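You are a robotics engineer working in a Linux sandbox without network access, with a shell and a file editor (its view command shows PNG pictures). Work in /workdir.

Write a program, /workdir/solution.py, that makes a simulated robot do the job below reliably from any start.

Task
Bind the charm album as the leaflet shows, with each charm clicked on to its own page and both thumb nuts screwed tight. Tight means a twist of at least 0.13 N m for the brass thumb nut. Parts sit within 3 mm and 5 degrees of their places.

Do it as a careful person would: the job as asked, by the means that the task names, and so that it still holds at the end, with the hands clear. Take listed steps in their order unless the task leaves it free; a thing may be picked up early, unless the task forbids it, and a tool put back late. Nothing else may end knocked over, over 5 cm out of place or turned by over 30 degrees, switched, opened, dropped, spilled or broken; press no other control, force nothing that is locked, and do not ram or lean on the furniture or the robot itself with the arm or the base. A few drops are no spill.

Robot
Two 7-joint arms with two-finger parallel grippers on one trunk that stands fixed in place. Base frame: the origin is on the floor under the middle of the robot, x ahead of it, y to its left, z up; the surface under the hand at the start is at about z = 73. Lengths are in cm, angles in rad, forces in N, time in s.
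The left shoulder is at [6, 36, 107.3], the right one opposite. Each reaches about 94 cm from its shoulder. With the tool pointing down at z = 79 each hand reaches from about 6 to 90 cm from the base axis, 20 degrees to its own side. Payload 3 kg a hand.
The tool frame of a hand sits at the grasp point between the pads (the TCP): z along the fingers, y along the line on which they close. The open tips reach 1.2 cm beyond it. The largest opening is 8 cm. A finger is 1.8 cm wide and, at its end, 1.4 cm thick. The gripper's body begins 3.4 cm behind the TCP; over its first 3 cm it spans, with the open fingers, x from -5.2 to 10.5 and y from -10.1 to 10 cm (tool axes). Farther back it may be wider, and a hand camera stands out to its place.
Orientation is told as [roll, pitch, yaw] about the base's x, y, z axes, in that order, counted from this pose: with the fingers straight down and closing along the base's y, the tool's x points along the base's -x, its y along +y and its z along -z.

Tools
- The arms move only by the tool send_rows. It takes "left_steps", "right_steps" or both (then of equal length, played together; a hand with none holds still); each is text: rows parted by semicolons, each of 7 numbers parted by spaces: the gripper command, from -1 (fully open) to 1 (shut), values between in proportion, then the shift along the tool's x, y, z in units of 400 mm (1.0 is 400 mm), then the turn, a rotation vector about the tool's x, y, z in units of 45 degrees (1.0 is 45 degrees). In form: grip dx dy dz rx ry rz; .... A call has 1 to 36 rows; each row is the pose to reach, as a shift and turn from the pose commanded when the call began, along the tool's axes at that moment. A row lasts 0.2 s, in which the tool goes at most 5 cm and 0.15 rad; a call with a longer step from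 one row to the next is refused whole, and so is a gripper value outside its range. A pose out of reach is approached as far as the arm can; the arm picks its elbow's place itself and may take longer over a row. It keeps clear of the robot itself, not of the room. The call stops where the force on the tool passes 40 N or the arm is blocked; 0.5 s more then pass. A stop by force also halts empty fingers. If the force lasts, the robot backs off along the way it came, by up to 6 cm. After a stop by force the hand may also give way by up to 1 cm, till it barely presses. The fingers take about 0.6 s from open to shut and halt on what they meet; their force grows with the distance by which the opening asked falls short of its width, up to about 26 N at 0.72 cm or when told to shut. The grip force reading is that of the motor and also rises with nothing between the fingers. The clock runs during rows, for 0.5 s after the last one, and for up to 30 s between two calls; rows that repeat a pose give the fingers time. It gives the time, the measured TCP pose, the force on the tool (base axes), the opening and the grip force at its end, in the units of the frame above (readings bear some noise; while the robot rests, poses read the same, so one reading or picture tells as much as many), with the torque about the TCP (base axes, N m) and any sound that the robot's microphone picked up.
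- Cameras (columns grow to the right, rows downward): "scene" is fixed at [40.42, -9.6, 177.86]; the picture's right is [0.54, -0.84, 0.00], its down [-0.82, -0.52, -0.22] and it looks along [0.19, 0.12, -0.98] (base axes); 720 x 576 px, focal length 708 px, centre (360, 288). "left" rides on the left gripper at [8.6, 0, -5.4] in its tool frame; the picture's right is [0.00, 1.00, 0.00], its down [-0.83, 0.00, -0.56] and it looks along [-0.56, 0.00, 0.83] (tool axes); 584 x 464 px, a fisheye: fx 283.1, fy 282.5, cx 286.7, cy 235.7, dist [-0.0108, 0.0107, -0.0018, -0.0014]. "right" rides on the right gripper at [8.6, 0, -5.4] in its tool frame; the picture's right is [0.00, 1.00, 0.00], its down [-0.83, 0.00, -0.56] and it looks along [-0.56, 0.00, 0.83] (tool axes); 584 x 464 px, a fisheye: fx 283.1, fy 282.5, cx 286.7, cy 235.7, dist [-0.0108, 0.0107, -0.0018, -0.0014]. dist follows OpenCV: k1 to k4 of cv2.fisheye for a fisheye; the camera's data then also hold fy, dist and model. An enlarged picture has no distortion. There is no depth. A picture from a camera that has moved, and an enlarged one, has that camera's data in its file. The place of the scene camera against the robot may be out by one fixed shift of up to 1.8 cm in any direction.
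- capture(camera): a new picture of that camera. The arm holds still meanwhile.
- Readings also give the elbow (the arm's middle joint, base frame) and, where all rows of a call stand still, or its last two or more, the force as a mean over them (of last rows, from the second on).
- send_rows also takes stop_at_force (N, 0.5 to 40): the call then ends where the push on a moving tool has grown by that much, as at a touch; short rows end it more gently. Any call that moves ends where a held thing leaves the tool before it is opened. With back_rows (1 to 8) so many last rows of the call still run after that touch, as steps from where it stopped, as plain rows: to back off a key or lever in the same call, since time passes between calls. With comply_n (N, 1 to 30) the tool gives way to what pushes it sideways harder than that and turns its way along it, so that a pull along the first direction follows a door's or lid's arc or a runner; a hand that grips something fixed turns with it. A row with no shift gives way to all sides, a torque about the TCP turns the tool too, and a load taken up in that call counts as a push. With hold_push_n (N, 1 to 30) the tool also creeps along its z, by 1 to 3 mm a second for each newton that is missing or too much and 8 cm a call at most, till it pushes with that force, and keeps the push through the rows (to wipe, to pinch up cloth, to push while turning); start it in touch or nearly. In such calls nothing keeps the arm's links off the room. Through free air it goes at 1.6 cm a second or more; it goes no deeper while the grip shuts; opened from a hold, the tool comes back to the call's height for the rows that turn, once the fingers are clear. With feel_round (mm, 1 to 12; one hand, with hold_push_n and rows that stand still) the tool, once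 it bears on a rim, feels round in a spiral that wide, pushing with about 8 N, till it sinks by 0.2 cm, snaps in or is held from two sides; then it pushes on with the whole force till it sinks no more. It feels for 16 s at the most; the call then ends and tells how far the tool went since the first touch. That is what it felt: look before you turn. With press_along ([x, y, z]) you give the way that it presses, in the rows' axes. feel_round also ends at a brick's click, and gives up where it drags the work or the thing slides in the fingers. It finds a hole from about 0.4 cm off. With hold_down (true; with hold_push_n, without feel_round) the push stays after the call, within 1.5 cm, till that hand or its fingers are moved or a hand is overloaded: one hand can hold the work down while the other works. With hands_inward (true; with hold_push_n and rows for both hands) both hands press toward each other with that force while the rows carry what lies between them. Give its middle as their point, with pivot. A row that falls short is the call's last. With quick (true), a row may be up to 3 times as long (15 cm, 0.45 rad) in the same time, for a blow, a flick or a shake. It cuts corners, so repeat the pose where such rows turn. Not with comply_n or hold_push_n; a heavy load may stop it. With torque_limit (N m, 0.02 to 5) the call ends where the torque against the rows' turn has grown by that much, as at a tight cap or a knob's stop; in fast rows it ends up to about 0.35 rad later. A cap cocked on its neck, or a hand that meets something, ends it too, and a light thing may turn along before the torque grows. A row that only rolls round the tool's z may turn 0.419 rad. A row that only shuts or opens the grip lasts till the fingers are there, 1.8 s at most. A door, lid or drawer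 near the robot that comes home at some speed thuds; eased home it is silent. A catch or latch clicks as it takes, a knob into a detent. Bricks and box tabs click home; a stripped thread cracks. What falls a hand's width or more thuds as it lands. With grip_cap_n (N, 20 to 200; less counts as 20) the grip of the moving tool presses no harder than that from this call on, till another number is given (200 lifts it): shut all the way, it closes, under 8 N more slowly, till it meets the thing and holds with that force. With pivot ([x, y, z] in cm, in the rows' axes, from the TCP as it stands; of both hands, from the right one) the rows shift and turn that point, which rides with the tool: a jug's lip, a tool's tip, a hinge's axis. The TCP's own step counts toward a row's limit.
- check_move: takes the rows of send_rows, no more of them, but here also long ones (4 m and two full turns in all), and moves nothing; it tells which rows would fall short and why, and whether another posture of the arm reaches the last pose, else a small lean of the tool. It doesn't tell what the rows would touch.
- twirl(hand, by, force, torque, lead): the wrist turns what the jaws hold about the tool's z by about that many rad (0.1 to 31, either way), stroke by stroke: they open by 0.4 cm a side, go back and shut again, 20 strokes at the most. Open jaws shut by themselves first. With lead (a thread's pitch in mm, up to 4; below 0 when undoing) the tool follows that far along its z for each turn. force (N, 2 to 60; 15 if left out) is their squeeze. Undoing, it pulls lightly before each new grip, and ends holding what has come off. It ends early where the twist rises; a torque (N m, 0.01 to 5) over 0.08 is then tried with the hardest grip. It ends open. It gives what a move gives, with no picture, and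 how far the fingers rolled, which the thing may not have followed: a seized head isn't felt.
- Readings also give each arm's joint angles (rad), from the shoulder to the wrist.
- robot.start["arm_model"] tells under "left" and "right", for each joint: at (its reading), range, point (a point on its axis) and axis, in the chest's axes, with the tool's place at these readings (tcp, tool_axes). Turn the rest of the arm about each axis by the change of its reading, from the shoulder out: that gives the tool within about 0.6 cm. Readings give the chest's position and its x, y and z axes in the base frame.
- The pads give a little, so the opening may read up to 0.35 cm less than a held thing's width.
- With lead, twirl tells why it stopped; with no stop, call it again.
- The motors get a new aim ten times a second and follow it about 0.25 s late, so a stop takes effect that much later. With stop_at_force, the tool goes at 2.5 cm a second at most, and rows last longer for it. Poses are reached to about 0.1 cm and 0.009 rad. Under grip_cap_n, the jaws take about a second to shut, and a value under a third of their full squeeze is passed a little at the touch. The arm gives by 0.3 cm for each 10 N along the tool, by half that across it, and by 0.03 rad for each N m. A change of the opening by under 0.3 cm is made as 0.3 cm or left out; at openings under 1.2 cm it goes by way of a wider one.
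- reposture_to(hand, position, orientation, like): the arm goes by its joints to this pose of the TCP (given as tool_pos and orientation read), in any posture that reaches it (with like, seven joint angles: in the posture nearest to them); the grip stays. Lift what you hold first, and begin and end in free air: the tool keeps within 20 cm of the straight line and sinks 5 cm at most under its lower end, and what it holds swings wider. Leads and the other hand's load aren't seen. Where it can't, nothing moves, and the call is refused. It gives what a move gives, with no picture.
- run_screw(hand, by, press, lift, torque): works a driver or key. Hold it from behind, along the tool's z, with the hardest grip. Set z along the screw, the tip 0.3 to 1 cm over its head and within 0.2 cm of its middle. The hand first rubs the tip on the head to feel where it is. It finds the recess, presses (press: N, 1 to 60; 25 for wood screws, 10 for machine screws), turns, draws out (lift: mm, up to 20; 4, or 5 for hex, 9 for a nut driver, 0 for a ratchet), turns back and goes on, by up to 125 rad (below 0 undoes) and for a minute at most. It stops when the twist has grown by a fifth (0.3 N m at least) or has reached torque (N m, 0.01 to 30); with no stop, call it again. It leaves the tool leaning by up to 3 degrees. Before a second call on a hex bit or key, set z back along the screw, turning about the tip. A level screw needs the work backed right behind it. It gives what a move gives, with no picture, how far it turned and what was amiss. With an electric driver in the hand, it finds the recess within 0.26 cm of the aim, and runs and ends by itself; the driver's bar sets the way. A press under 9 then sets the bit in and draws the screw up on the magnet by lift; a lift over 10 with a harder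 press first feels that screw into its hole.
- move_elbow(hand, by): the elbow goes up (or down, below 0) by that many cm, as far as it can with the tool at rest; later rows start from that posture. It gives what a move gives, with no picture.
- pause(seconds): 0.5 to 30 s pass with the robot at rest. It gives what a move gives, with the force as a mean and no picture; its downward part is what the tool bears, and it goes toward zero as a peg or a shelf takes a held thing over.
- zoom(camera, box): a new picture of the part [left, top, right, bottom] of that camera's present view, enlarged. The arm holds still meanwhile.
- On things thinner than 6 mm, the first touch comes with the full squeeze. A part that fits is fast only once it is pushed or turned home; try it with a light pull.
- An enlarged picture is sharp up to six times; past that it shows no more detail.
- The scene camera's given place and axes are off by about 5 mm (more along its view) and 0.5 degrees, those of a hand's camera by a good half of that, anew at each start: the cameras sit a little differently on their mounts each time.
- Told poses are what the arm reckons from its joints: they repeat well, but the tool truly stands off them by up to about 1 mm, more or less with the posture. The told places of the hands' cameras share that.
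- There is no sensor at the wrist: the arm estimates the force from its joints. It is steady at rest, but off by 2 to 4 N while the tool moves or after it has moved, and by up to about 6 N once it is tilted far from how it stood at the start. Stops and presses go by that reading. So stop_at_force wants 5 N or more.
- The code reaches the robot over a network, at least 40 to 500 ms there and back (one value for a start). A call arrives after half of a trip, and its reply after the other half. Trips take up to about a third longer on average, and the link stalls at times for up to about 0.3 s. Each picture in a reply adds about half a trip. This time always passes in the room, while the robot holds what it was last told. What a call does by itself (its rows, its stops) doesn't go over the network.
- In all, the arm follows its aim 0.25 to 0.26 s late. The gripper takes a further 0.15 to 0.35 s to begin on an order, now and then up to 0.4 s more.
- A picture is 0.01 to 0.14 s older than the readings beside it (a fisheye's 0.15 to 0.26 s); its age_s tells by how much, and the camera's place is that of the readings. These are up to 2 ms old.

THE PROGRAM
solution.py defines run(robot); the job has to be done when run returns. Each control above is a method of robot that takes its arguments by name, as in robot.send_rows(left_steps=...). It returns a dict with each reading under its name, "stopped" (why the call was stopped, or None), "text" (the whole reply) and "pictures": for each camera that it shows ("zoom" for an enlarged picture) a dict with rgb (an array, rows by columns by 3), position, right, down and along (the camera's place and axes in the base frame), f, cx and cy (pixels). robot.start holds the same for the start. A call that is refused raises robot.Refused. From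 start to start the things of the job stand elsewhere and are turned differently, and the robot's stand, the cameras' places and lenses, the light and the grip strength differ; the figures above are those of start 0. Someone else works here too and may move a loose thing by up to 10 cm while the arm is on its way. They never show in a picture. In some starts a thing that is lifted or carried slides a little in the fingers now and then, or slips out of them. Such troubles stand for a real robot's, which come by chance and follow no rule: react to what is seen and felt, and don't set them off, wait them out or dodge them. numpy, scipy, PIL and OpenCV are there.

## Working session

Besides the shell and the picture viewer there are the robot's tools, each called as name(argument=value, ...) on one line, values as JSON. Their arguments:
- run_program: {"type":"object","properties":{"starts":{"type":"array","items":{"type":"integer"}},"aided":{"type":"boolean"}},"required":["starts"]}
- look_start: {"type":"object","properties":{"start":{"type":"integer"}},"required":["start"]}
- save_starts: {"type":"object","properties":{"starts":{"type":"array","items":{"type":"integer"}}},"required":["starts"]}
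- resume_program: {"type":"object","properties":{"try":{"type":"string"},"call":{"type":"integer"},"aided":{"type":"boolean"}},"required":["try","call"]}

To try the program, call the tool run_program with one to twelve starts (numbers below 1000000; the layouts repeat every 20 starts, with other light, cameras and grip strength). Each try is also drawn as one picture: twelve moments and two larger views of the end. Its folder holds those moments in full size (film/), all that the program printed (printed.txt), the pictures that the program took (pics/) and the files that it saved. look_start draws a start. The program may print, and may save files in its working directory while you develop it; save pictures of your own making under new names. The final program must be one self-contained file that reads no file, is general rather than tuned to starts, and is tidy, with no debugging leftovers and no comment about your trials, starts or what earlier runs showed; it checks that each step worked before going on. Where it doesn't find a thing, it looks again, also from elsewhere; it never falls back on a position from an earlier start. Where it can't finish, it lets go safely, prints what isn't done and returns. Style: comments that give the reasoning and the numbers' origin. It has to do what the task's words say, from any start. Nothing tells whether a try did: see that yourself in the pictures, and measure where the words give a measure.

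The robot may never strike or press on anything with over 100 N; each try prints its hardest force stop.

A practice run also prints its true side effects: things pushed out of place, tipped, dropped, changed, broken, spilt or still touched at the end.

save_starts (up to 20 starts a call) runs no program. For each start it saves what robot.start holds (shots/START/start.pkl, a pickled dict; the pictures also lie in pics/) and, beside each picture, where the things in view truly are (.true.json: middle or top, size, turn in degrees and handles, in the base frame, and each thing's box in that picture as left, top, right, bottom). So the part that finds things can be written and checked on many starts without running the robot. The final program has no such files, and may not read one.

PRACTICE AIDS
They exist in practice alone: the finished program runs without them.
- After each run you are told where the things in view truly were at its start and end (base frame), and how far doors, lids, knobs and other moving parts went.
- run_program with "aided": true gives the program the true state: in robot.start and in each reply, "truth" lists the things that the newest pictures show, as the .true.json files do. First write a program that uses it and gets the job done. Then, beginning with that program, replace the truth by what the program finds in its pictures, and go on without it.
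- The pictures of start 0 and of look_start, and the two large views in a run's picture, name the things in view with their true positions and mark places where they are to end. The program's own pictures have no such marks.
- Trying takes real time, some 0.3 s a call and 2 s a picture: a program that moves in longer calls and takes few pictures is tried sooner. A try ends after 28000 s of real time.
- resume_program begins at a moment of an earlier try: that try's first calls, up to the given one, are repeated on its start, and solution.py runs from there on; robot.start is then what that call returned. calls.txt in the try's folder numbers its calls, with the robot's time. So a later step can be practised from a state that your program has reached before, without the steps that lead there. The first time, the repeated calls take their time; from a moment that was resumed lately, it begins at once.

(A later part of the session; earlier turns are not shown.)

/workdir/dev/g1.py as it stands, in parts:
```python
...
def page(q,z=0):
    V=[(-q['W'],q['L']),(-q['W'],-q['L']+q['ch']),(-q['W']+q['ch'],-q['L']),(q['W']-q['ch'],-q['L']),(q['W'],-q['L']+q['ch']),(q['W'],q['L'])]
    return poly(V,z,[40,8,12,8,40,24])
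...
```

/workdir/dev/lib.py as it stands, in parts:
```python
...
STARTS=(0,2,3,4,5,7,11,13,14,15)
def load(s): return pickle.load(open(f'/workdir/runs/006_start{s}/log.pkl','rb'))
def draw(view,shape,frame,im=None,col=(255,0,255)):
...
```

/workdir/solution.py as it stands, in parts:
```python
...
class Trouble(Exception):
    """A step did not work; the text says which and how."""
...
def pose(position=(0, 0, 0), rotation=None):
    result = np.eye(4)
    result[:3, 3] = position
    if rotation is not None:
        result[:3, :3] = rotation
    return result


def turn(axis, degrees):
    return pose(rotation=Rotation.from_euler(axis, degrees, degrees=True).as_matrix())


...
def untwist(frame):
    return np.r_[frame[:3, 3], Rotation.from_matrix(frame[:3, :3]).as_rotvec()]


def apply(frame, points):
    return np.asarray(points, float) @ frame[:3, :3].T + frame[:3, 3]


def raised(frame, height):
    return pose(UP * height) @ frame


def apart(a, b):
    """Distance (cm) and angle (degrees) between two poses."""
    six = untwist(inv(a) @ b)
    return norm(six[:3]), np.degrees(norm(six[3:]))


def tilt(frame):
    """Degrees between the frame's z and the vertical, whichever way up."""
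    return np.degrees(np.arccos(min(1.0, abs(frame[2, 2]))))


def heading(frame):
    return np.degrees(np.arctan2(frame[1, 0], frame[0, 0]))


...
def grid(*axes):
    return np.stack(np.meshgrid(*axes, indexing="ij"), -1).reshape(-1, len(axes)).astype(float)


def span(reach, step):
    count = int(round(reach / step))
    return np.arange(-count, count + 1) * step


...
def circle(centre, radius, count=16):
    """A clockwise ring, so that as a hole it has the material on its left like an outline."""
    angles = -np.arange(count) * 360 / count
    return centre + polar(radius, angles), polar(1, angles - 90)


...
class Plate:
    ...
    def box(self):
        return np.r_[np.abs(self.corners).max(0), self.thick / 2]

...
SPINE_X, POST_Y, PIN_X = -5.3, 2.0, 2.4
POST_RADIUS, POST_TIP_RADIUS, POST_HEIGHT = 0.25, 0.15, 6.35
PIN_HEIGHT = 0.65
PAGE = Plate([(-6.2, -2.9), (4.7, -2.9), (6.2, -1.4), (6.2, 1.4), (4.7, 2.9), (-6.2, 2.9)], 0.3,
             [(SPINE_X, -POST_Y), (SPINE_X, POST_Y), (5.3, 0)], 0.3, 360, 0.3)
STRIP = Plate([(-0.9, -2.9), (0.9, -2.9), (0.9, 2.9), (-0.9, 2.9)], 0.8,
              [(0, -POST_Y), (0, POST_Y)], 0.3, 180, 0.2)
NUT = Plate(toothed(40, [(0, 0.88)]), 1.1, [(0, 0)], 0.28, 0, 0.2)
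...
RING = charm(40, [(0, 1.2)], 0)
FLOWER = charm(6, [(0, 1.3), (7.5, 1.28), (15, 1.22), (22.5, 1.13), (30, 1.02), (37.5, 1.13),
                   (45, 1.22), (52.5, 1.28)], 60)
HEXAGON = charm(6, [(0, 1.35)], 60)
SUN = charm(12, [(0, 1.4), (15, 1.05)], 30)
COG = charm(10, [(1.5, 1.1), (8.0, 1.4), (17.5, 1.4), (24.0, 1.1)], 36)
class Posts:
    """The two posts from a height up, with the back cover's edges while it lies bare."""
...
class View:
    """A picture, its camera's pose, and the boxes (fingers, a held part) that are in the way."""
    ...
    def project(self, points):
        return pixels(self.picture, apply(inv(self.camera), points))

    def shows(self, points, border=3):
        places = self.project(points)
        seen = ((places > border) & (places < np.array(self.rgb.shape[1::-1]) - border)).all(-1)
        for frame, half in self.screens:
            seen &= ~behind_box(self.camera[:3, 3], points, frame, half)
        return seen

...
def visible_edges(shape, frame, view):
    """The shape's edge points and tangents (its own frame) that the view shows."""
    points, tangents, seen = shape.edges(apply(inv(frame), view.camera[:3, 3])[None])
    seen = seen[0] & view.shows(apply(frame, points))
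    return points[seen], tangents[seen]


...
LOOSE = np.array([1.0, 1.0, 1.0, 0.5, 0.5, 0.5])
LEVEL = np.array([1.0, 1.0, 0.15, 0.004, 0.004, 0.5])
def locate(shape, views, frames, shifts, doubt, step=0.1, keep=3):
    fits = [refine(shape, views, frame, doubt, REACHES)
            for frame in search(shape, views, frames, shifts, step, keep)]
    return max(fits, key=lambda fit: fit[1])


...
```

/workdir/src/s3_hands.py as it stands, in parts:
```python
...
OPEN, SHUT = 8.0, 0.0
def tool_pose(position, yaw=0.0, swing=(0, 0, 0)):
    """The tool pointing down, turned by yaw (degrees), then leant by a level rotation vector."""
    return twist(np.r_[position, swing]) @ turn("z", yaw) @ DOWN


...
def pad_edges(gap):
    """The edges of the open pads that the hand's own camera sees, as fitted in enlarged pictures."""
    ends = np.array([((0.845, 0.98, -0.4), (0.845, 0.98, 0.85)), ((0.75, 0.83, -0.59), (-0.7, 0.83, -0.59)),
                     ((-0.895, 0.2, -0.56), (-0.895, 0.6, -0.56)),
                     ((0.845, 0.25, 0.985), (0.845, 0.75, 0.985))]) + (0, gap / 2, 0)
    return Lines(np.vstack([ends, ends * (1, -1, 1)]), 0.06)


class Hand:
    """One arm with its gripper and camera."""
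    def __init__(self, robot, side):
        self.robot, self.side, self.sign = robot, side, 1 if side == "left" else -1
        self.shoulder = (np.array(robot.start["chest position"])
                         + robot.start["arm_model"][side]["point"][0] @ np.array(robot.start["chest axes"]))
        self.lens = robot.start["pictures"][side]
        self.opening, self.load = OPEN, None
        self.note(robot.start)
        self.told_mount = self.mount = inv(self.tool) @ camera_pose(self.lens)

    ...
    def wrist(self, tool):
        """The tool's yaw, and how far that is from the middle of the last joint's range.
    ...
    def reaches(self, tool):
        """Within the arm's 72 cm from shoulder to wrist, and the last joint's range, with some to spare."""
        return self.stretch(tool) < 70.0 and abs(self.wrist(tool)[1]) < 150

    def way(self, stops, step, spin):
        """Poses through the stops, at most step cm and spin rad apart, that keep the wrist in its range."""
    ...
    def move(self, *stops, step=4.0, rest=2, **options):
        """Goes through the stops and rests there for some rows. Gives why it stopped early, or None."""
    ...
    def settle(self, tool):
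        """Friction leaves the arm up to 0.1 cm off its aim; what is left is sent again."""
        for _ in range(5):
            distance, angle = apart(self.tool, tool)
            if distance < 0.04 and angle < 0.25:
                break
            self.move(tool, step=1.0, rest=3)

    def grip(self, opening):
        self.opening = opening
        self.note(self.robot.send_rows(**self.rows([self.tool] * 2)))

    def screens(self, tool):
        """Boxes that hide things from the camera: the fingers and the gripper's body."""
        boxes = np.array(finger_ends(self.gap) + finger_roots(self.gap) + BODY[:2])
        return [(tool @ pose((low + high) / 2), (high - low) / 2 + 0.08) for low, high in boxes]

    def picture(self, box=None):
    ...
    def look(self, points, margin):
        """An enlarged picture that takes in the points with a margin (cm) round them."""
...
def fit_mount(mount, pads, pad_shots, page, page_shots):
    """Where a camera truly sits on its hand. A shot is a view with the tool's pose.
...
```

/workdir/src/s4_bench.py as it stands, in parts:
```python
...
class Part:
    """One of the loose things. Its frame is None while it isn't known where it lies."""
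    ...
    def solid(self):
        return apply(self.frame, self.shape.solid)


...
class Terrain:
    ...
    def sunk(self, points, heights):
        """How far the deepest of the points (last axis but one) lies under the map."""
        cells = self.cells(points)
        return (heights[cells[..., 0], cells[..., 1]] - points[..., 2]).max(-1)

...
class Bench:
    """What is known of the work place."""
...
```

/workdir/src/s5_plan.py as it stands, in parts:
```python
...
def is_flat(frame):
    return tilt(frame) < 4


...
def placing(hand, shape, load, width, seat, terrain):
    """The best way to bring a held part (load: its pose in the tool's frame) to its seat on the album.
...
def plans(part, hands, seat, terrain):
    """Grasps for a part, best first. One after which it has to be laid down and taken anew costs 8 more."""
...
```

```bash
cd /workdir && cat > src/s7_job.py <<'EOF'


# --------------------------------------------------------------------------- the job

class Job:
    def __init__(self, robot):
        self.robot = robot
        self.hands = [Hand(robot, "left"), Hand(robot, "right")]
        self.bench = Bench([])
        self.active = None
        self.stack = 0.0

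    # ----- moving about

    def use(self, hand):
        """One arm works at a time; the other waits at its own side."""
        for other in self.hands:
            if other is not hand and apart(other.tool, other.home)[0] > 2:
                self.travel(other, other.home)

    def clearance(self, hand, tool, terrain):
        lift = terrain.lift(tool, hand.gap, max(0.0, hand.opening - hand.gap) / 2)
        if hand.part:
            lift = max(lift, terrain.sunk(apply(tool @ hand.load, hand.part.shape.solid), terrain.wide))
        return -lift

    def travel(self, hand, goal):
        """Goes up, across and down, 1.5 cm over everything and no higher, so what slips out falls little."""
        terrain = self.bench.terrain(without=hand.part)
        stops = [hand.tool] + hand.way([goal], 3.5, 0.135)
        fine = [hand.tool] + hand.way(stops[1:], 0.9, 0.04)
        needs = np.array([tool[2, 3] + max(0.0, 1.5 - self.clearance(hand, tool, terrain)) for tool in fine])
        reach = len(fine) // (len(stops) - 1) + 1
        for i, at in enumerate(np.linspace(0, len(fine) - 1, len(stops)).round().astype(int)):
            near = slice(max(0, at - reach), at + reach + 1)
            low = [need for need, tool in zip(needs[near], fine[near]) if need > tool[2, 3]]
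            stops[i] = raised(stops[i], max(low + [stops[i][2, 3]]) - stops[i][2, 3])
        # The arm cuts corners, so it dwells at the top of a climb and of a descent.
        first = [stops[0]] * 2 if stops[0][2, 3] > hand.tool[2, 3] + 0.1 else []
        last = [stops[-1], goal] if stops[-1][2, 3] > goal[2, 3] + 0.1 else []
        stopped = hand.move(*first, *stops[1:], *last, step=4.8)
        if stopped:
            raise Trouble(f"the {hand.side} arm was stopped on its way: {stopped}")

    def looks(self, hand, points, stance, count, margin=0.8):
        """Pictures of the points from count places some way apart, the tool turned as in stance."""
        terrain = self.bench.terrain(without=hand.part)
        middle = (points.max(0) + points.min(0)) / 2
        options = []
        for offset in grid(span(10, 2), span(10, 2), (11, 14, 18)):
            tool = pose(middle + offset - stance[:3, :3] @ hand.mount[:3, 3], stance[:3, :3])
            view = View(hand.lens, tool @ hand.mount, hand.screens(tool))
            # Some 20 degrees off the vertical a picture shows heights and still pins the place well.
            slant = np.degrees(np.arctan2(norm(offset[:2]), offset[2]))
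            aside = np.degrees(np.arccos(-offset @ view.camera[:3, 2] / norm(offset)))
            if aside < 48 and hand.reaches(tool):
                options.append((20 * (1 - view.shows(points, 20).mean()) + abs(slant - 20) / 10 + aside / 30
                                + offset[2] / 4, tool))
        views, used = [], []
        for _ in range(count):
            options.sort(key=lambda option: option[0] + apart(option[1], hand.tool)[0] / 20)
            tool = next((tool for _, tool in options if all(norm((tool - u)[:2, 3]) > 5 for u in used)
                         and self.clearance(hand, tool, terrain) > 1.5), None)
            if tool is None:
                break
            used.append(tool)
            self.travel(hand, tool)
            views.append(hand.look(points, margin))
        if not views:
            raise Trouble(f"the {hand.side} hand finds no place to look from")
        return views

    def calibrate(self, hand, page):
        """Finds the true place of a hand's camera, which is told only to about half a centimetre."""
        self.use(hand)
        shots = []
        for offset in ((0, 0, 11), (-6, 5, 11), (-6, -5, 14)):
            self.travel(hand, tool_pose(page.frame[:3, 3] + offset))
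            shots.append((hand.look(page.solid(), 1.8), hand.tool))
        pads = pad_edges(hand.gap)
        sides = [View(hand.look(apply(hand.tool, (0, side * 4.6, 0.2)), 2.0).picture, hand.mount) for side in (1, -1)]
        shift, share = locate(pads, sides, [pose(p) for p in grid(*[span(1.2, 0.4)] * 3)],
                              grid(*[span(0.25, 0.05)] * 3), np.array([1, 1, 1, 0.01, 0.01, 0.01]), 0.05, 4)
        mount = inv(shift) @ hand.mount
        for view, tool in shots:
            view.camera = tool @ mount
        frames = [raised(page.frame, z) @ turn("z", yaw) for z, yaw in grid(span(0.8, 0.4), span(3, 1))]
        lying, _ = locate(PAGE, [view for view, _ in shots], frames, grid(span(1.5, 0.1), span(1.5, 0.1), [0]),
                          LEVEL * (1, 1, 5, 1, 1, 1))
        lying = pose(lying[:3, 3]) @ turn("z", heading(lying))
        mount, lying, fit = fit_mount(mount, pads, [(view, np.eye(4)) for view in sides], lying, shots)
        debug("calibrated", hand.side, share, fit, lying[:3, 3], untwist(inv(hand.told_mount) @ mount))
        if min(share, fit) < 0.7:
            return False
        hand.mount, page.frame = mount, lying
        return True

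    # ----- taking a part

    def sight(self, hand, part):
        """Looks at a part from where the hand is. Says whether it lies where it was thought to."""
        view = hand.look(part.solid(), 1.2)
        shape = part.shape
        frames = [part.frame @ turn("z", yaw) for yaw in span(4, 1 if shape is PAGE else 4)]
        doubt = LEVEL * (1, 1, 0.5, 1, 1, 1) if is_flat(part.frame) else np.array([0.15] * 3 + [0.1] * 3)
        frame, share = locate(shape, [view], frames, grid(span(0.6, 0.1), span(0.6, 0.1), [0]), doubt)
        debug("sight", part.name, share, frame[:3, 3], view=view, shape=shape, frame=frame)
        if share > 0.55:
            part.frame = frame
        return share > 0.55

    def weigh_up(self, hand):
        """Measures how the held part sits between the pads, as it may have turned or slid there."""
        shape, expected = hand.part.shape, hand.tool @ hand.load
        view = hand.look(apply(expected, shape.solid), 1.0)
        view.screens.pop()
        expected = hand.tool @ hand.load
        # It can pivot about the closing line and slide along the pads, and a round one can spin.
        pivot = hand.tool @ pose((0, 0, hand.load[2, 3]))
        frames = [pivot @ turn("y", angle) @ inv(pivot) @ expected for angle in span(12, 2 if shape is PAGE else 6)]
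        if shape.period and len(shape.holes) == 1:
            frames = [frame @ turn("z", yaw) for frame in frames for yaw in span(shape.period / 2, 6)]
        shifts = grid(span(0.8, 0.08), [0], span(0.4, 0.08)) @ hand.tool[:3, :3].T
        frame, share = locate(shape, [view], frames, shifts, np.array([0.5, 0.5, 0.2, 0.1, 0.1, 0.3]), 0.08)
        load = inv(hand.tool) @ frame
        debug("held", hand.part.name, share, load[:3, 3], untwist(inv(hand.load) @ load) * (1, 1, 1, 57.3, 57.3, 57.3), hand.gap,
              view=view, shape=shape, frame=frame)
        if share > 0.5:
            hand.load = load
        return share > 0.5

    def take(self, part, seat):
        """Picks a part up. Gives the hand that holds it."""
        grasp = None
        for _ in range(4):
            terrain = self.bench.terrain(without=part)
            options = plans(part, self.hands, seat, terrain)
            if not options:
                raise Trouble(f"no hand can get at the {part.name}")
            near = [option for option in options if grasp and option.hand is grasp.hand
                    and option.cost < options[0].cost + 2 and apart(option.tool, grasp.tool)[1] < 12]
            if near:
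                grasp = near[0]
                break
            grasp = options[0]
            self.use(grasp.hand)
            grasp.hand.opening = OPEN
            self.travel(grasp.hand, raised(grasp.tool, 4.0))
            if not self.sight(grasp.hand, part):
                part.frame = None
                raise Trouble(f"the {part.name} isn't where it was")
        hand = grasp.hand
        debug("grasp", part.name, hand.side, grasp.cost, grasp.width, grasp.spare, hand.wrist(grasp.tool), tilt(grasp.tool),
              (inv(grasp.tool) @ part.frame)[:3, 3])
        hand.grip(min(OPEN, grasp.width + 2 * grasp.spare))
        above = raised(grasp.tool, 1.8)
        hand.move(above, step=1.5)
        hand.settle(above)
        stopped = hand.move(grasp.tool, step=0.5, stop_at_force=8)
        debug("down", stopped, untwist(inv(grasp.tool) @ hand.tool), hand.force)
        hand.grip(SHUT)
        debug("shut", hand.gap, hand.force)
        hand.part, hand.load = part, inv(hand.tool) @ part.frame
        stopped = hand.move(raised(hand.tool, 2.5), step=1.0)
        self.weigh_up(hand)
        part.frame = None
        return hand

    # ----- the album

    def find_posts(self, hand, stance):
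        """The back cover has some play in its jig, so its posts are measured anew for each part."""
        shape, album = Posts(self.stack), self.bench.album
        ends = apply(album, grid([SPINE_X], (-POST_Y, POST_Y), np.linspace(max(self.stack, 2.5), POST_HEIGHT, 5)))
        views = self.looks(hand, ends, stance, 2)
        frames = [album @ pose((SPINE_X, 0, 0)) @ turn("z", yaw) @ pose((-SPINE_X, 0, 0)) for yaw in span(2, 2)]
        frame, share = locate(shape, views, frames, grid(span(0.5, 0.05), span(0.5, 0.05), span(0.15, 0.05)), LEVEL, 0.05)
        debug("posts", share, apply(frame, (SPINE_X, 0, 0)), heading(frame), view=views, shape=shape, frame=frame)
        if share < 0.5:
            raise Trouble("the posts can't be made out")
        self.bench.album = frame

    def confirm(self, hand, part, seat, stance):
        views = self.looks(hand, apply(seat, part.shape.solid[::4]), stance, 2)
        frames = [seat @ turn("z", yaw) for yaw in span(2, 1)]
        frame, share = locate(part.shape, views, frames, grid(span(0.4, 0.08), span(0.4, 0.08), span(0.4, 0.08)),
                              LOOSE * (1, 1, 1, 0.1, 0.1, 1), 0.08)
        debug("seated", part.name, share, frame[:3, 3], untwist(inv(seat) @ frame) * (1, 1, 1, 57.3, 57.3, 57.3), view=views, shape=part.shape, frame=frame)
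        part.frame = frame
EOF
python3 - <<'EOF'
p='/workdir/src/s3_hands.py'; s=open(p).read()
s=s.replace("self.opening, self.load = OPEN, None","""self.opening, self.part, self.load = OPEN, None, None
        self.home = tool_pose((self.shoulder[0] + 36, self.shoulder[1] + 16 * self.sign, self.shoulder[2] - 2))""")
s=s.replace('''        return [(tool @ pose((low + high) / 2), (high - low) / 2 + 0.08) for low, high in boxes]
''','''        screens = [(tool @ pose((low + high) / 2), (high - low) / 2 + 0.08) for low, high in boxes]
        return screens + ([(tool @ self.load, self.part.shape.box() + 0.15)] if self.part else [])
''').replace("the fingers and the gripper's body.","the fingers, the gripper's body and, last, what they hold.")
open(p,'w').write(s)
EOF
cat > exp/dbg.py <<'EOF'

import pickle
np.set_printoptions(precision=2,suppress=True,linewidth=170)
_N=[0]
def debug(*a,view=None,shape=None,frame=None):
    tag=''
    if view is not None:
        ims=[]
        for v in (view if isinstance(view,list) else [view]):
            im=v.rgb[...,::-1].copy()
            if shape is not None and frame is not None:
                P,_=visible_edges(shape,frame,v)
                for u in v.project(apply(frame,P)): cv2.circle(im,tuple(int(x) for x in u*16),20,(255,0,255),-1,cv2.LINE_AA,4)
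            ims.append(im)
        _N[0]+=1; tag='d%03d'%_N[0]
        cv2.imwrite(tag+'_'+a[0]+'.jpg',np.hstack(ims))
        vs=view if isinstance(view,list) else [view]
        pickle.dump(dict(views=[(dict(v.picture,rgb=None,png=cv2.imencode('.jpg',v.rgb,[1,97])[1]),v.camera,v.screens) for v in vs],frame=frame,args=a),open(tag+'.pkl','wb'))
    print(tag,*[round(float(x),2) if isinstance(x,(float,np.floating)) else np.array(x) if isinstance(x,tuple) else x for x in a])
SH={'strip':STRIP,'tag':PAGE,'album':PAGE,'ring':RING,'flower':FLOWER,'hexagon':HEXAGON,'sun':SUN,'cog':COG,'thumb':NUT}
def fill(b,T):
    ref={'black':(0,-20),'blue':(9.5,-20),'green':(-9.5,-20),'yellow':(0,20),'pink':(9.5,20)}
    t=[t for t in T if t['name'].split()[0] in ref][0]; bx,by=np.array(t['centre'][:2])-ref[t['name'].split()[0]]
    B=pose((bx+1.5,by,74.7))@turn('z',-90)
    for t in T:
        sh=SH[t['name'].split()[1]]; p=Part(t['name'],sh); c=list(t['centre'])
        if sh is PAGE: c[2]=75.15
        elif t['tilt']==0 and c[2]>74.4: c[2]=74.1+sh.thick/2
        p.frame=pose(c)@turn('z',t['yaw']+(12.75 if sh is COG else 0)); b.parts.append(p)
    b.board=B; b.album=B.copy(); b.leaflet=B@pose((0,17,-1.3))
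def say(hand,t=''):
    r=hand.reply; h=hand.side
    print('  ',t,r['time'],r[h+'_tool_pos'],'F',r[h+'_wrist_force'],'M',r[h+'_moment'],'gap',r[h+'_finger_gap'],r['stopped'],{k:v for k,v in r.items() if not k.startswith(('left','right','chest')) and k not in('text','time','stopped','pictures','truth')})
EOF
cat > exp/e2.py <<'EOF'

def run(robot):
    j=Job(robot); b=j.bench; fill(b,robot.start['truth'])
    P=lambda n:[p for p in b.parts if n in p.name and not p.bound]
    j.calibrate(j.hands[0],P('yellow')[0]); j.calibrate(j.hands[1],P('green')[0])
    def put(part,where,k=None):
        shape=part.shape
        base=lambda:(k.frame if k else b.album)
        hand=j.take(part,base()@where)
        cost,goal,short=placing(hand,shape,hand.load,hand.gap,base()@where,b.terrain())
        spin=inv(base()@where)@goal
        if k is None: j.find_posts(hand,goal@inv(hand.load))
        else: j.confirm(hand,k,k.frame,goal@inv(hand.load))
        goal=base()@where@spin
        tip=(b.album[2,3]+POST_HEIGHT) if k is None else k.frame[2,3]+.15+PIN_HEIGHT
        up=tip+shape.thick/2-goal[2,3]
        j.travel(hand,raised(goal,up+1.0)@inv(hand.load)); j.weigh_up(hand)
        at=lambda z:raised(goal,z)@inv(hand.load)
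        hand.move(at(up+.25),step=.5); hand.settle(at(up+.25)); debug('settled',untwist(inv(at(up+.25))@hand.tool)*(1,1,1,57.3,57.3,57.3)); say(hand)
        if k is None:
            hand.move(at(up-.8),step=.2,stop_at_force=6); say(hand,'in'); j.weigh_up(hand)
            hand.move(at(short+.05),step=.5,stop_at_force=8); say(hand,'low %.2f %.2f'%(short,(hand.tool@hand.load)[2,3]-goal[2,3]))
        else:
            for z in (.4,.2,0,-.15,-.3,-.45,-.6):
                hand.aim=None; d=at(z)[2,3]-(at(up+.25)[2,3] if z==.4 else last); last=at(z)[2,3]
                hand.move(raised(hand.tool,d),step=.15); say(hand,'z%.2f %.2f'%(z,(hand.tool@hand.load)[2,3]-goal[2,3]))
                if hand.force[2]>18: break
            print(hand.reply['text'])
        hand.grip(hand.gap+2*RELEASE+.2); hand.part=None; part.frame=goal; part.bound=True
        hand.move(raised(hand.tool,2),step=1); hand.opening=OPEN
        j.confirm(hand,part,goal,hand.tool)
        if k is None: j.stack+=shape.thick
    s=[p for p in P('strip') if abs(p.frame[0,3]-49.9)<.3][0]
    put(s,pose((SPINE_X,0,.4)))
    pg=P('blue')[0]; put(pg,pose((0,0,.95)))
    put(P('gold')[0],pose((PIN_X,0,.55)),pg)
EOF
cat > mk.sh <<'EOF'
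#!/bin/sh
# usage: mk.sh [extra files]  -> solution.py
cat src/s[0-9]_*.py "$@" > solution.py && python3 -c "import ast;ast.parse(open('solution.py').read())"
EOF
./mk.sh exp/dbg.py exp/e2.py
```

```text
(no output)
```

run_program(starts=[10], aided=true)

```text
start 10: the program crashed; ended at 40 s after 21 calls; force stops 0; side effects: none; picture: runs/009_start10/film.png
truly, at the start (base frame, cm): spine strip middle [70.5, 33.1, 74.5], turned -70.0 degrees; blue tag page middle [74.0, -18.0, 75.5], turned -90.0 degrees; spine strip middle [59.4, 8.3, 74.5], turned 15.0 degrees; yellow tag page middle [64.5, 22.0, 75.5], turned -90.0 degrees; spine strip middle [51.3, 27.3, 74.5], turned -91.0 degrees; green tag page middle [55.0, -18.0, 75.5], turned -90.0 degrees; spine strip middle [76.9, -4.0, 74.5], turned -16.0 degrees; pink tag page middle [74.0, 22.0, 75.5], turned -90.0 degrees; spine strip middle [49.9, 5.4, 74.5], turned 180.0 degrees; black album cover middle [64.5, -18.0, 75.5], turned -90.0 degrees; gold ring charm middle [76.2, 9.4, 74.5], turned -112.0 degrees; purple flower charm middle [70.7, -26.4, 74.5], turned -170.0 degrees; white hexagon charm middle [76.7, 34.5, 74.5], turned -60.0 degrees; teal sun charm middle [76.9, 41.5, 74.5], turned -1.0 degrees; red cog charm middle [59.0, -35.4, 74.5], turned -97.0 degrees; brass thumb nut middle [49.4, -5.3, 74.6], turned -158.0 degrees
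truly, at the end (base frame, cm): spine strip middle [70.5, 33.1, 74.5], turned -70.0 degrees; blue tag page middle [74.0, -18.0, 75.5], turned -90.0 degrees; spine strip middle [59.4, 8.3, 74.5], turned 15.0 degrees; yellow tag page middle [64.5, 22.0, 75.5], turned -90.0 degrees; spine strip middle [51.3, 27.3, 74.5], turned -91.0 degrees; green tag page middle [55.0, -18.0, 75.5], turned -90.0 degrees; spine strip middle [76.9, -4.0, 74.5], turned -16.0 degrees; pink tag page middle [74.0, 22.0, 75.5], turned -90.0 degrees; spine strip middle [53.5, -1.0, 74.5], turned 179.0 degrees; black album cover middle [64.5, -18.0, 75.5], turned -90.0 degrees; gold ring charm middle [76.2, 9.4, 74.5], turned -112.0 degrees; purple flower charm middle [70.7, -26.4, 74.5], turned -170.0 degrees; white hexagon charm middle [76.7, 34.5, 74.5], turned -60.0 degrees; teal sun charm middle [76.9, 41.5, 74.5], turned -1.0 degrees; red cog charm middle [59.0, -35.4, 74.5], turned -97.0 degrees; brass thumb nut middle [49.4, -5.3, 74.6], turned -158.0 degrees
 calibrated left 0.98 0.99 [64.49 22.03 75.18] [ 0.12 -0.2   0.4   0.    0.    0.01]
 calibrated right 1.0 1.0 [ 54.95 -17.98  75.14] [-0.01  0.51  0.18  0.01 -0.    0.  ]
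d001 sight spine strip 0.25 [49.62  4.81 74.5 ]
Traceback (most recent call last):
  File "solution.py", line 1110, in run
    put(s,pose((SPINE_X,0,.4)))
    ~~~^^^^^^^^^^^^^^^^^^^^^^^^
  File "solution.py", line 1085, in put
    hand=j.take(part,base()@where)
  File "solution.py", line 1005, in take
    raise Trouble(f"the {part.name} isn't where it was")
<run_path>.Trouble: the spine strip isn't where it was
```

```bash
cd /workdir && python3 - <<'EOF'
p='exp/e2.py'; s=open(p).read()
s=s.replace("        hand=j.take(part,base()@where)\n","""        old=part.frame
        try: hand=j.take(part,base()@where)
        except Trouble as e:
            print(e); T=[t for h in ('left','right','scene') for t in robot.capture(camera=h)['truth'] if t['name']==part.name]
            t=min(T,key=lambda t:norm(t['centre']-old[:3,3])); part.frame=pose([*t['centre'][:2],old[2,3]])@turn('z',t['yaw'])
            hand=j.take(part,base()@where)
""")
open(p,'w').write(s)
EOF
./mk.sh exp/dbg.py exp/e2.py
```

```text
(no output)
```

run_program(starts=[10], aided=true)

```text
start 10: the program ran to its end; ended at 229 s after 123 calls; force stops 0; side effects: none; picture: runs/010_start10/film.png
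truly, at the start (base frame, cm): spine strip middle [70.5, 33.1, 74.5], turned -70.0 degrees; blue tag page middle [74.0, -18.0, 75.5], turned -90.0 degrees; spine strip middle [59.4, 8.3, 74.5], turned 15.0 degrees; yellow tag page middle [64.5, 22.0, 75.5], turned -90.0 degrees; spine strip middle [51.3, 27.3, 74.5], turned -91.0 degrees; green tag page middle [55.0, -18.0, 75.5], turned -90.0 degrees; spine strip middle [76.9, -4.0, 74.5], turned -16.0 degrees; pink tag page middle [74.0, 22.0, 75.5], turned -90.0 degrees; spine strip middle [49.9, 5.4, 74.5], turned 180.0 degrees; black album cover middle [64.5, -18.0, 75.5], turned -90.0 degrees; gold ring charm middle [76.2, 9.4, 74.5], turned -112.0 degrees; purple flower charm middle [70.7, -26.4, 74.5], turned -170.0 degrees; white hexagon charm middle [76.7, 34.5, 74.5], turned -60.0 degrees; teal sun charm middle [76.9, 41.5, 74.5], turned -1.0 degrees; red cog charm middle [59.0, -35.4, 74.5], turned -97.0 degrees; brass thumb nut middle [49.4, -5.3, 74.6], turned -158.0 degrees
truly, at the end (base frame, cm): spine strip middle [70.5, 33.1, 74.5], turned -70.0 degrees; blue tag page middle [66.2, 1.9, 76.0], turned -88.0 degrees; spine strip middle [59.4, 8.3, 74.5], turned 15.0 degrees; yellow tag page middle [64.5, 22.0, 75.5], turned -90.0 degrees; spine strip middle [51.3, 27.3, 74.5], turned -91.0 degrees; green tag page middle [55.0, -18.0, 75.5], turned -90.0 degrees; spine strip middle [76.9, -4.0, 74.5], turned -16.0 degrees; pink tag page middle [74.0, 22.0, 75.5], turned -90.0 degrees; spine strip middle [66.1, 7.2, 75.1], turned -90.0 degrees; black album cover middle [64.5, -18.0, 75.5], turned -90.0 degrees; gold ring charm middle [65.8, 0.2, 76.6], turned -120.0 degrees; purple flower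 charm middle [70.7, -26.4, 74.5], turned -171.0 degrees; white hexagon charm middle [76.7, 34.5, 74.5], turned -61.0 degrees; teal sun charm middle [76.9, 41.5, 74.5], turned -2.0 degrees; red cog charm middle [59.0, -35.4, 74.5], turned -97.0 degrees; brass thumb nut middle [49.4, -5.3, 74.6], turned -158.0 degrees
0.7  -3.48 -0.6 ] 5.68
   low 0.00 0.07 147.2 [66.08, 0.96, 76.26] F [-0.2, 1.0, 0.2] M [-0.19, -0.13, -0.19] gap 5.68 None {}
d012 seated blue tag page 0.66 [66.05  2.   75.68] [ 0.03  0.08  0.   -0.17 -0.26 -0.2 ]
d013 sight gold ring charm 1.0 [76.26  9.44 74.5 ]
 grasp gold ring charm left 2.81 2.4 0.7 [-41.02  24.69] 0.0 [0.  0.  0.9]
 down None [-0.01 -0.    0.01  0.    0.   -0.  ] [-1.  -0.2  2.4]
 shut 2.07 [-1.  -0.2  2.4]
d014 held gold ring charm 0.54 [-0.59 -0.01  1.24] [ 0.18  0.57 -0.34  2.93 -0.46  0.01] 2.07
d015 seated blue tag page 0.83 [66.17  2.   75.66] [-0.    0.12 -0.02  0.2   0.74 -0.18]
d016 held gold ring charm 0.42 [-1.17 -0.02  1.6 ] [ 0.16  0.54 -0.4   2.63 -0.63  0.01] 2.07
 settled [ 0.08  0.    0.01  0.18 -0.25 -0.05]
    206.7 [65.75, 0.03, 78.38] F [-0.3, -0.4, 0.8] M [0.12, 0.04, 0.16] gap 2.07 None {}
   z0.40 0.41 208.8 [65.76, 0.03, 77.87] F [0.2, -0.1, 1.5] M [0.18, 0.12, 0.18] gap 2.07 None {}
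   z0.20 0.24 210.7 [65.78, 0.02, 77.7] F [0.4, -0.1, 3.7] M [0.02, 0.14, 0.18] gap 2.07 None {}
   z0.00 0.23 212.4 [65.8, 0.01, 77.69] F [0.0, 0.4, 6.4] M [0.01, 0.13, 0.18] gap 2.07 None {}
   z-0.15 0.22 214.2 [65.87, -0.02, 77.68] F [-1.3, 1.1, 9.9] M [0.01, 0.14, 0.19] gap 2.07 None {}
   z-0.30 0.20 215.8 [65.9, -0.02, 77.66] F [-1.1, 1.4, 11.5] M [0.03, 0.14, 0.2] gap 2.07 None {}
   z-0.45 0.20 217.6 [65.9, -0.01, 77.66] F [-0.2, 0.8, 11.7] M [0.01, 0.11, 0.23] gap 2.07 None {}
   z-0.60 0.11 219.2 [65.96, 0.01, 77.57] F [-2.3, 2.0, 13.8] M [0.01, 0.15, 0.22] gap 2.07 None {}
time: 219.2
left_tool_pos: [65.96, 0.01, 77.57]
left_orientation: [0.0, 0.049, -0.783]
left_wrist_force: [-2.3, 2.0, 13.8]
left_mean force: [-2.34, 2.09, 13.96]
left_moment: [0.01, 0.15, 0.22]
left_finger_gap: 2.07
left_gripper_force: 34.7
left_joint angles: [0.627, 0.892, -0.101, 1.492, 0.094, 0.81, -0.29]
left_elbow: [30.6, 19.19, 120.71]
right_tool_pos: [42.21, -52.17, 105.08]
right_orientation: [0.007, 0.004, 0.003]
right_wrist_force: [-1.5, 1.0, 0.0]
right_mean force: [-1.48, 1.01, -0.01]
right_moment: [-0.16, -0.27, -0.11]
right_finger_gap: 7.97
right_gripper_force: 0.1
right_joint angles: [0.024, -0.476, -0.424, 2.566, -0.215, 1.031, -0.25]
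right_elbow: [-1.68, -39.6, 138.8]
left joints allow a turn about the tool's z of: [3.84, -2.618]
chest position: [-0.04, 0.01, 107.32]
chest axes: [[1.0, 0.0, 0.0003], [0.0, 1.0, -0.0001], [-0.0003, 0.0001, 1.0]]
d017 seated gold ring charm 0.27 [65.98  0.02 76.04] [-0.27 -0.37 -0.16 -0.27  0.23 -1.22]
```

```bash
cd /workdir && head -32 runs/010_start10/printed.txt && ls runs/010_start10 | head -50 | tr '\n' ' ' && cat > show.py <<'EOF'
import sys,glob,cv2,numpy as np
# show.py RUN n n n ... : montage of debug pictures
d=glob.glob('/workdir/runs/'+sys.argv[1]+'*')[0]; ims=[]
for n in sys.argv[2:]:
    f=glob.glob(d+'/d%03d_*.jpg'%int(n))[0]; im=cv2.imread(f)
    for k in range(0,im.shape[1],584):
        t=im[:,k:k+584].copy(); t=cv2.copyMakeBorder(t,0,584-t.shape[0],0,584-t.shape[1],0); cv2.putText(t,f.split('/')[-1][:-4],(4,20),0,.7,(0,0,255),2); ims.append(t)
c=4 if len(ims)>6 or len(ims)==4 else min(3,len(ims)); ims+=[ims[0]*0]*(-len(ims)%c)
M=np.vstack([np.hstack(ims[i:i+c]) for i in range(0,len(ims),c)]); s=min(1,1560/M.shape[1])
cv2.imwrite('/workdir/v/a.png',cv2.resize(M,None,fx=s,fy=s,interpolation=cv2.INTER_AREA))
EOF
python3 show.py 010 3 4 5 7 9 11 13 14 16 17
```

```text
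 calibrated left 0.98 1.0 [64.51 22.02 75.19] [ 0.12 -0.21  0.4   0.    0.    0.01]
 calibrated right 1.0 1.0 [ 54.96 -18.    75.14] [-0.01  0.51  0.18  0.01 -0.    0.  ]
d001 sight spine strip 1.0 [49.99  5.4  74.51]
 grasp spine strip left 7.29 1.8 0.7 [-90.32 -10.5 ] 0.0 [0.  0.  0.9]
 down None [-0.01 -0.01 -0.02  0.01  0.   -0.01] [ 0.2 -0.7  2. ]
 shut 1.72 [-0.1 -0.5  2. ]
d002 held spine strip 0.41 [ 0.2  -0.08  1.33] [  0.1   -0.2   -0.42 -13.6   -1.66  -1.98] 1.72
d003 posts 0.88 [66.01  7.34 74.73] -90.16
d004 held spine strip 0.41 [-0.6   0.    1.26] [ 0.01  0.59 -0.35  3.23 -0.53 -0.65] 1.72
 settled [ 0.04 -0.06  0.04 -0.14 -0.23 -0.03]
    73.6 [65.96, 7.28, 82.6] F [1.1, 0.1, -0.6] M [-0.02, 0.27, 0.17] gap 1.72 None {}
   in 76.2 [65.95, 7.34, 81.62] F [1.2, 0.4, 0.5] M [-0.08, 0.18, 0.15] gap 1.72 None {}
d005 held spine strip 0.41 [0.   0.07 1.15] [-0.05 -0.01 -0.24 -6.22  1.09  1.33] 1.72
   low 1.95 2.00 79.9 [66.05, 7.32, 78.04] F [-0.6, -0.1, 1.4] M [-0.09, 0.07, 0.29] gap 1.72 None {}
d006 seated spine strip 0.74 [66.05  7.31 75.07] [ 0.04  0.04 -0.06  0.09 -0.95  0.22]
d007 sight blue tag page 0.92 [ 73.93 -17.97  75.13]
 grasp blue tag page right 1.11 5.8 0.7 [90.17 31.1 ] 0.0 [-1.   -0.    0.55]
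 down None [ 0.01 -0.04  0.05  0.   -0.    0.  ] [ 0.4  0.4 -3.1]
 shut 5.68 [ 0.4  0.5 -3.1]
d008 held blue tag page 0.45 [-1.06  0.02  0.7 ] [-0.06  0.04 -0.19  0.05  2.22 -0.2 ] 5.68
d009 posts 0.89 [65.95  7.33 74.72] -89.69
d010 held blue tag page 0.35 [-1.22  0.14  1.02] [-0.22 -0.09 -0.5   0.79 -3.46 -0.56] 5.68
 settled [-0.02  0.01 -0.04  0.01 -0.17 -0.38]
    140.4 [66.02, 1.04, 82.03] F [-0.7, -0.4, -0.5] M [0.05, -0.03, -0.12] gap 5.68 None {}
   in 142.9 [66.05, 0.97, 80.92] F [-0.6, 0.4, 0.1] M [-0.01, 0.03, -0.12] gap 5.68 None {}
d011 held blue tag page 0.39 [-1.21  0.14  1.01] [-0.21 -0.08 -0.49  0.7  -3.48 -0.6 ] 5.68
   low 0.00 0.07 147.2 [66.08, 0.96, 76.26] F [-0.2, 1.0, 0.2] M [-0.19, -0.13, -0.19] gap 5.68 None {}
d012 seated blue tag page 0.66 [66.05  2.   75.68] [ 0.03  0.08  0.   -0.17 -0.26 -0.2 ]
d013 sight gold ring charm 1.0 [76.26  9.44 74.5 ]
 grasp gold ring charm left 2.81 2.4 0.7 [-41.02  24.69] 0.0 [0.  0.  0.9]
 down None [-0.01 -0.    0.01  0.    0.   -0.  ] [-1.  -0.2  2.4]
 shut 2.07 [-1.  -0.2  2.4]
calls.txt d001.pkl d001_sight.jpg d002.pkl d002_held.jpg d003.pkl d003_posts.jpg d004.pkl d004_held.jpg d005.pkl d005_held.jpg d006.pkl d006_seated.jpg d007.pkl d007_sight.jpg d008.pkl d008_held.jpg d009.pkl d009_posts.jpg d010.pkl d010_held.jpg d011.pkl d011_held.jpg d012.pkl d012_seated.jpg d013.pkl d013_sight.jpg d014.pkl d014_held.jpg d015.pkl d015_seated.jpg d016.pkl d016_held.jpg d017.pkl d017_seated.jpg film film.png pics printed.txt solution.py 
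```

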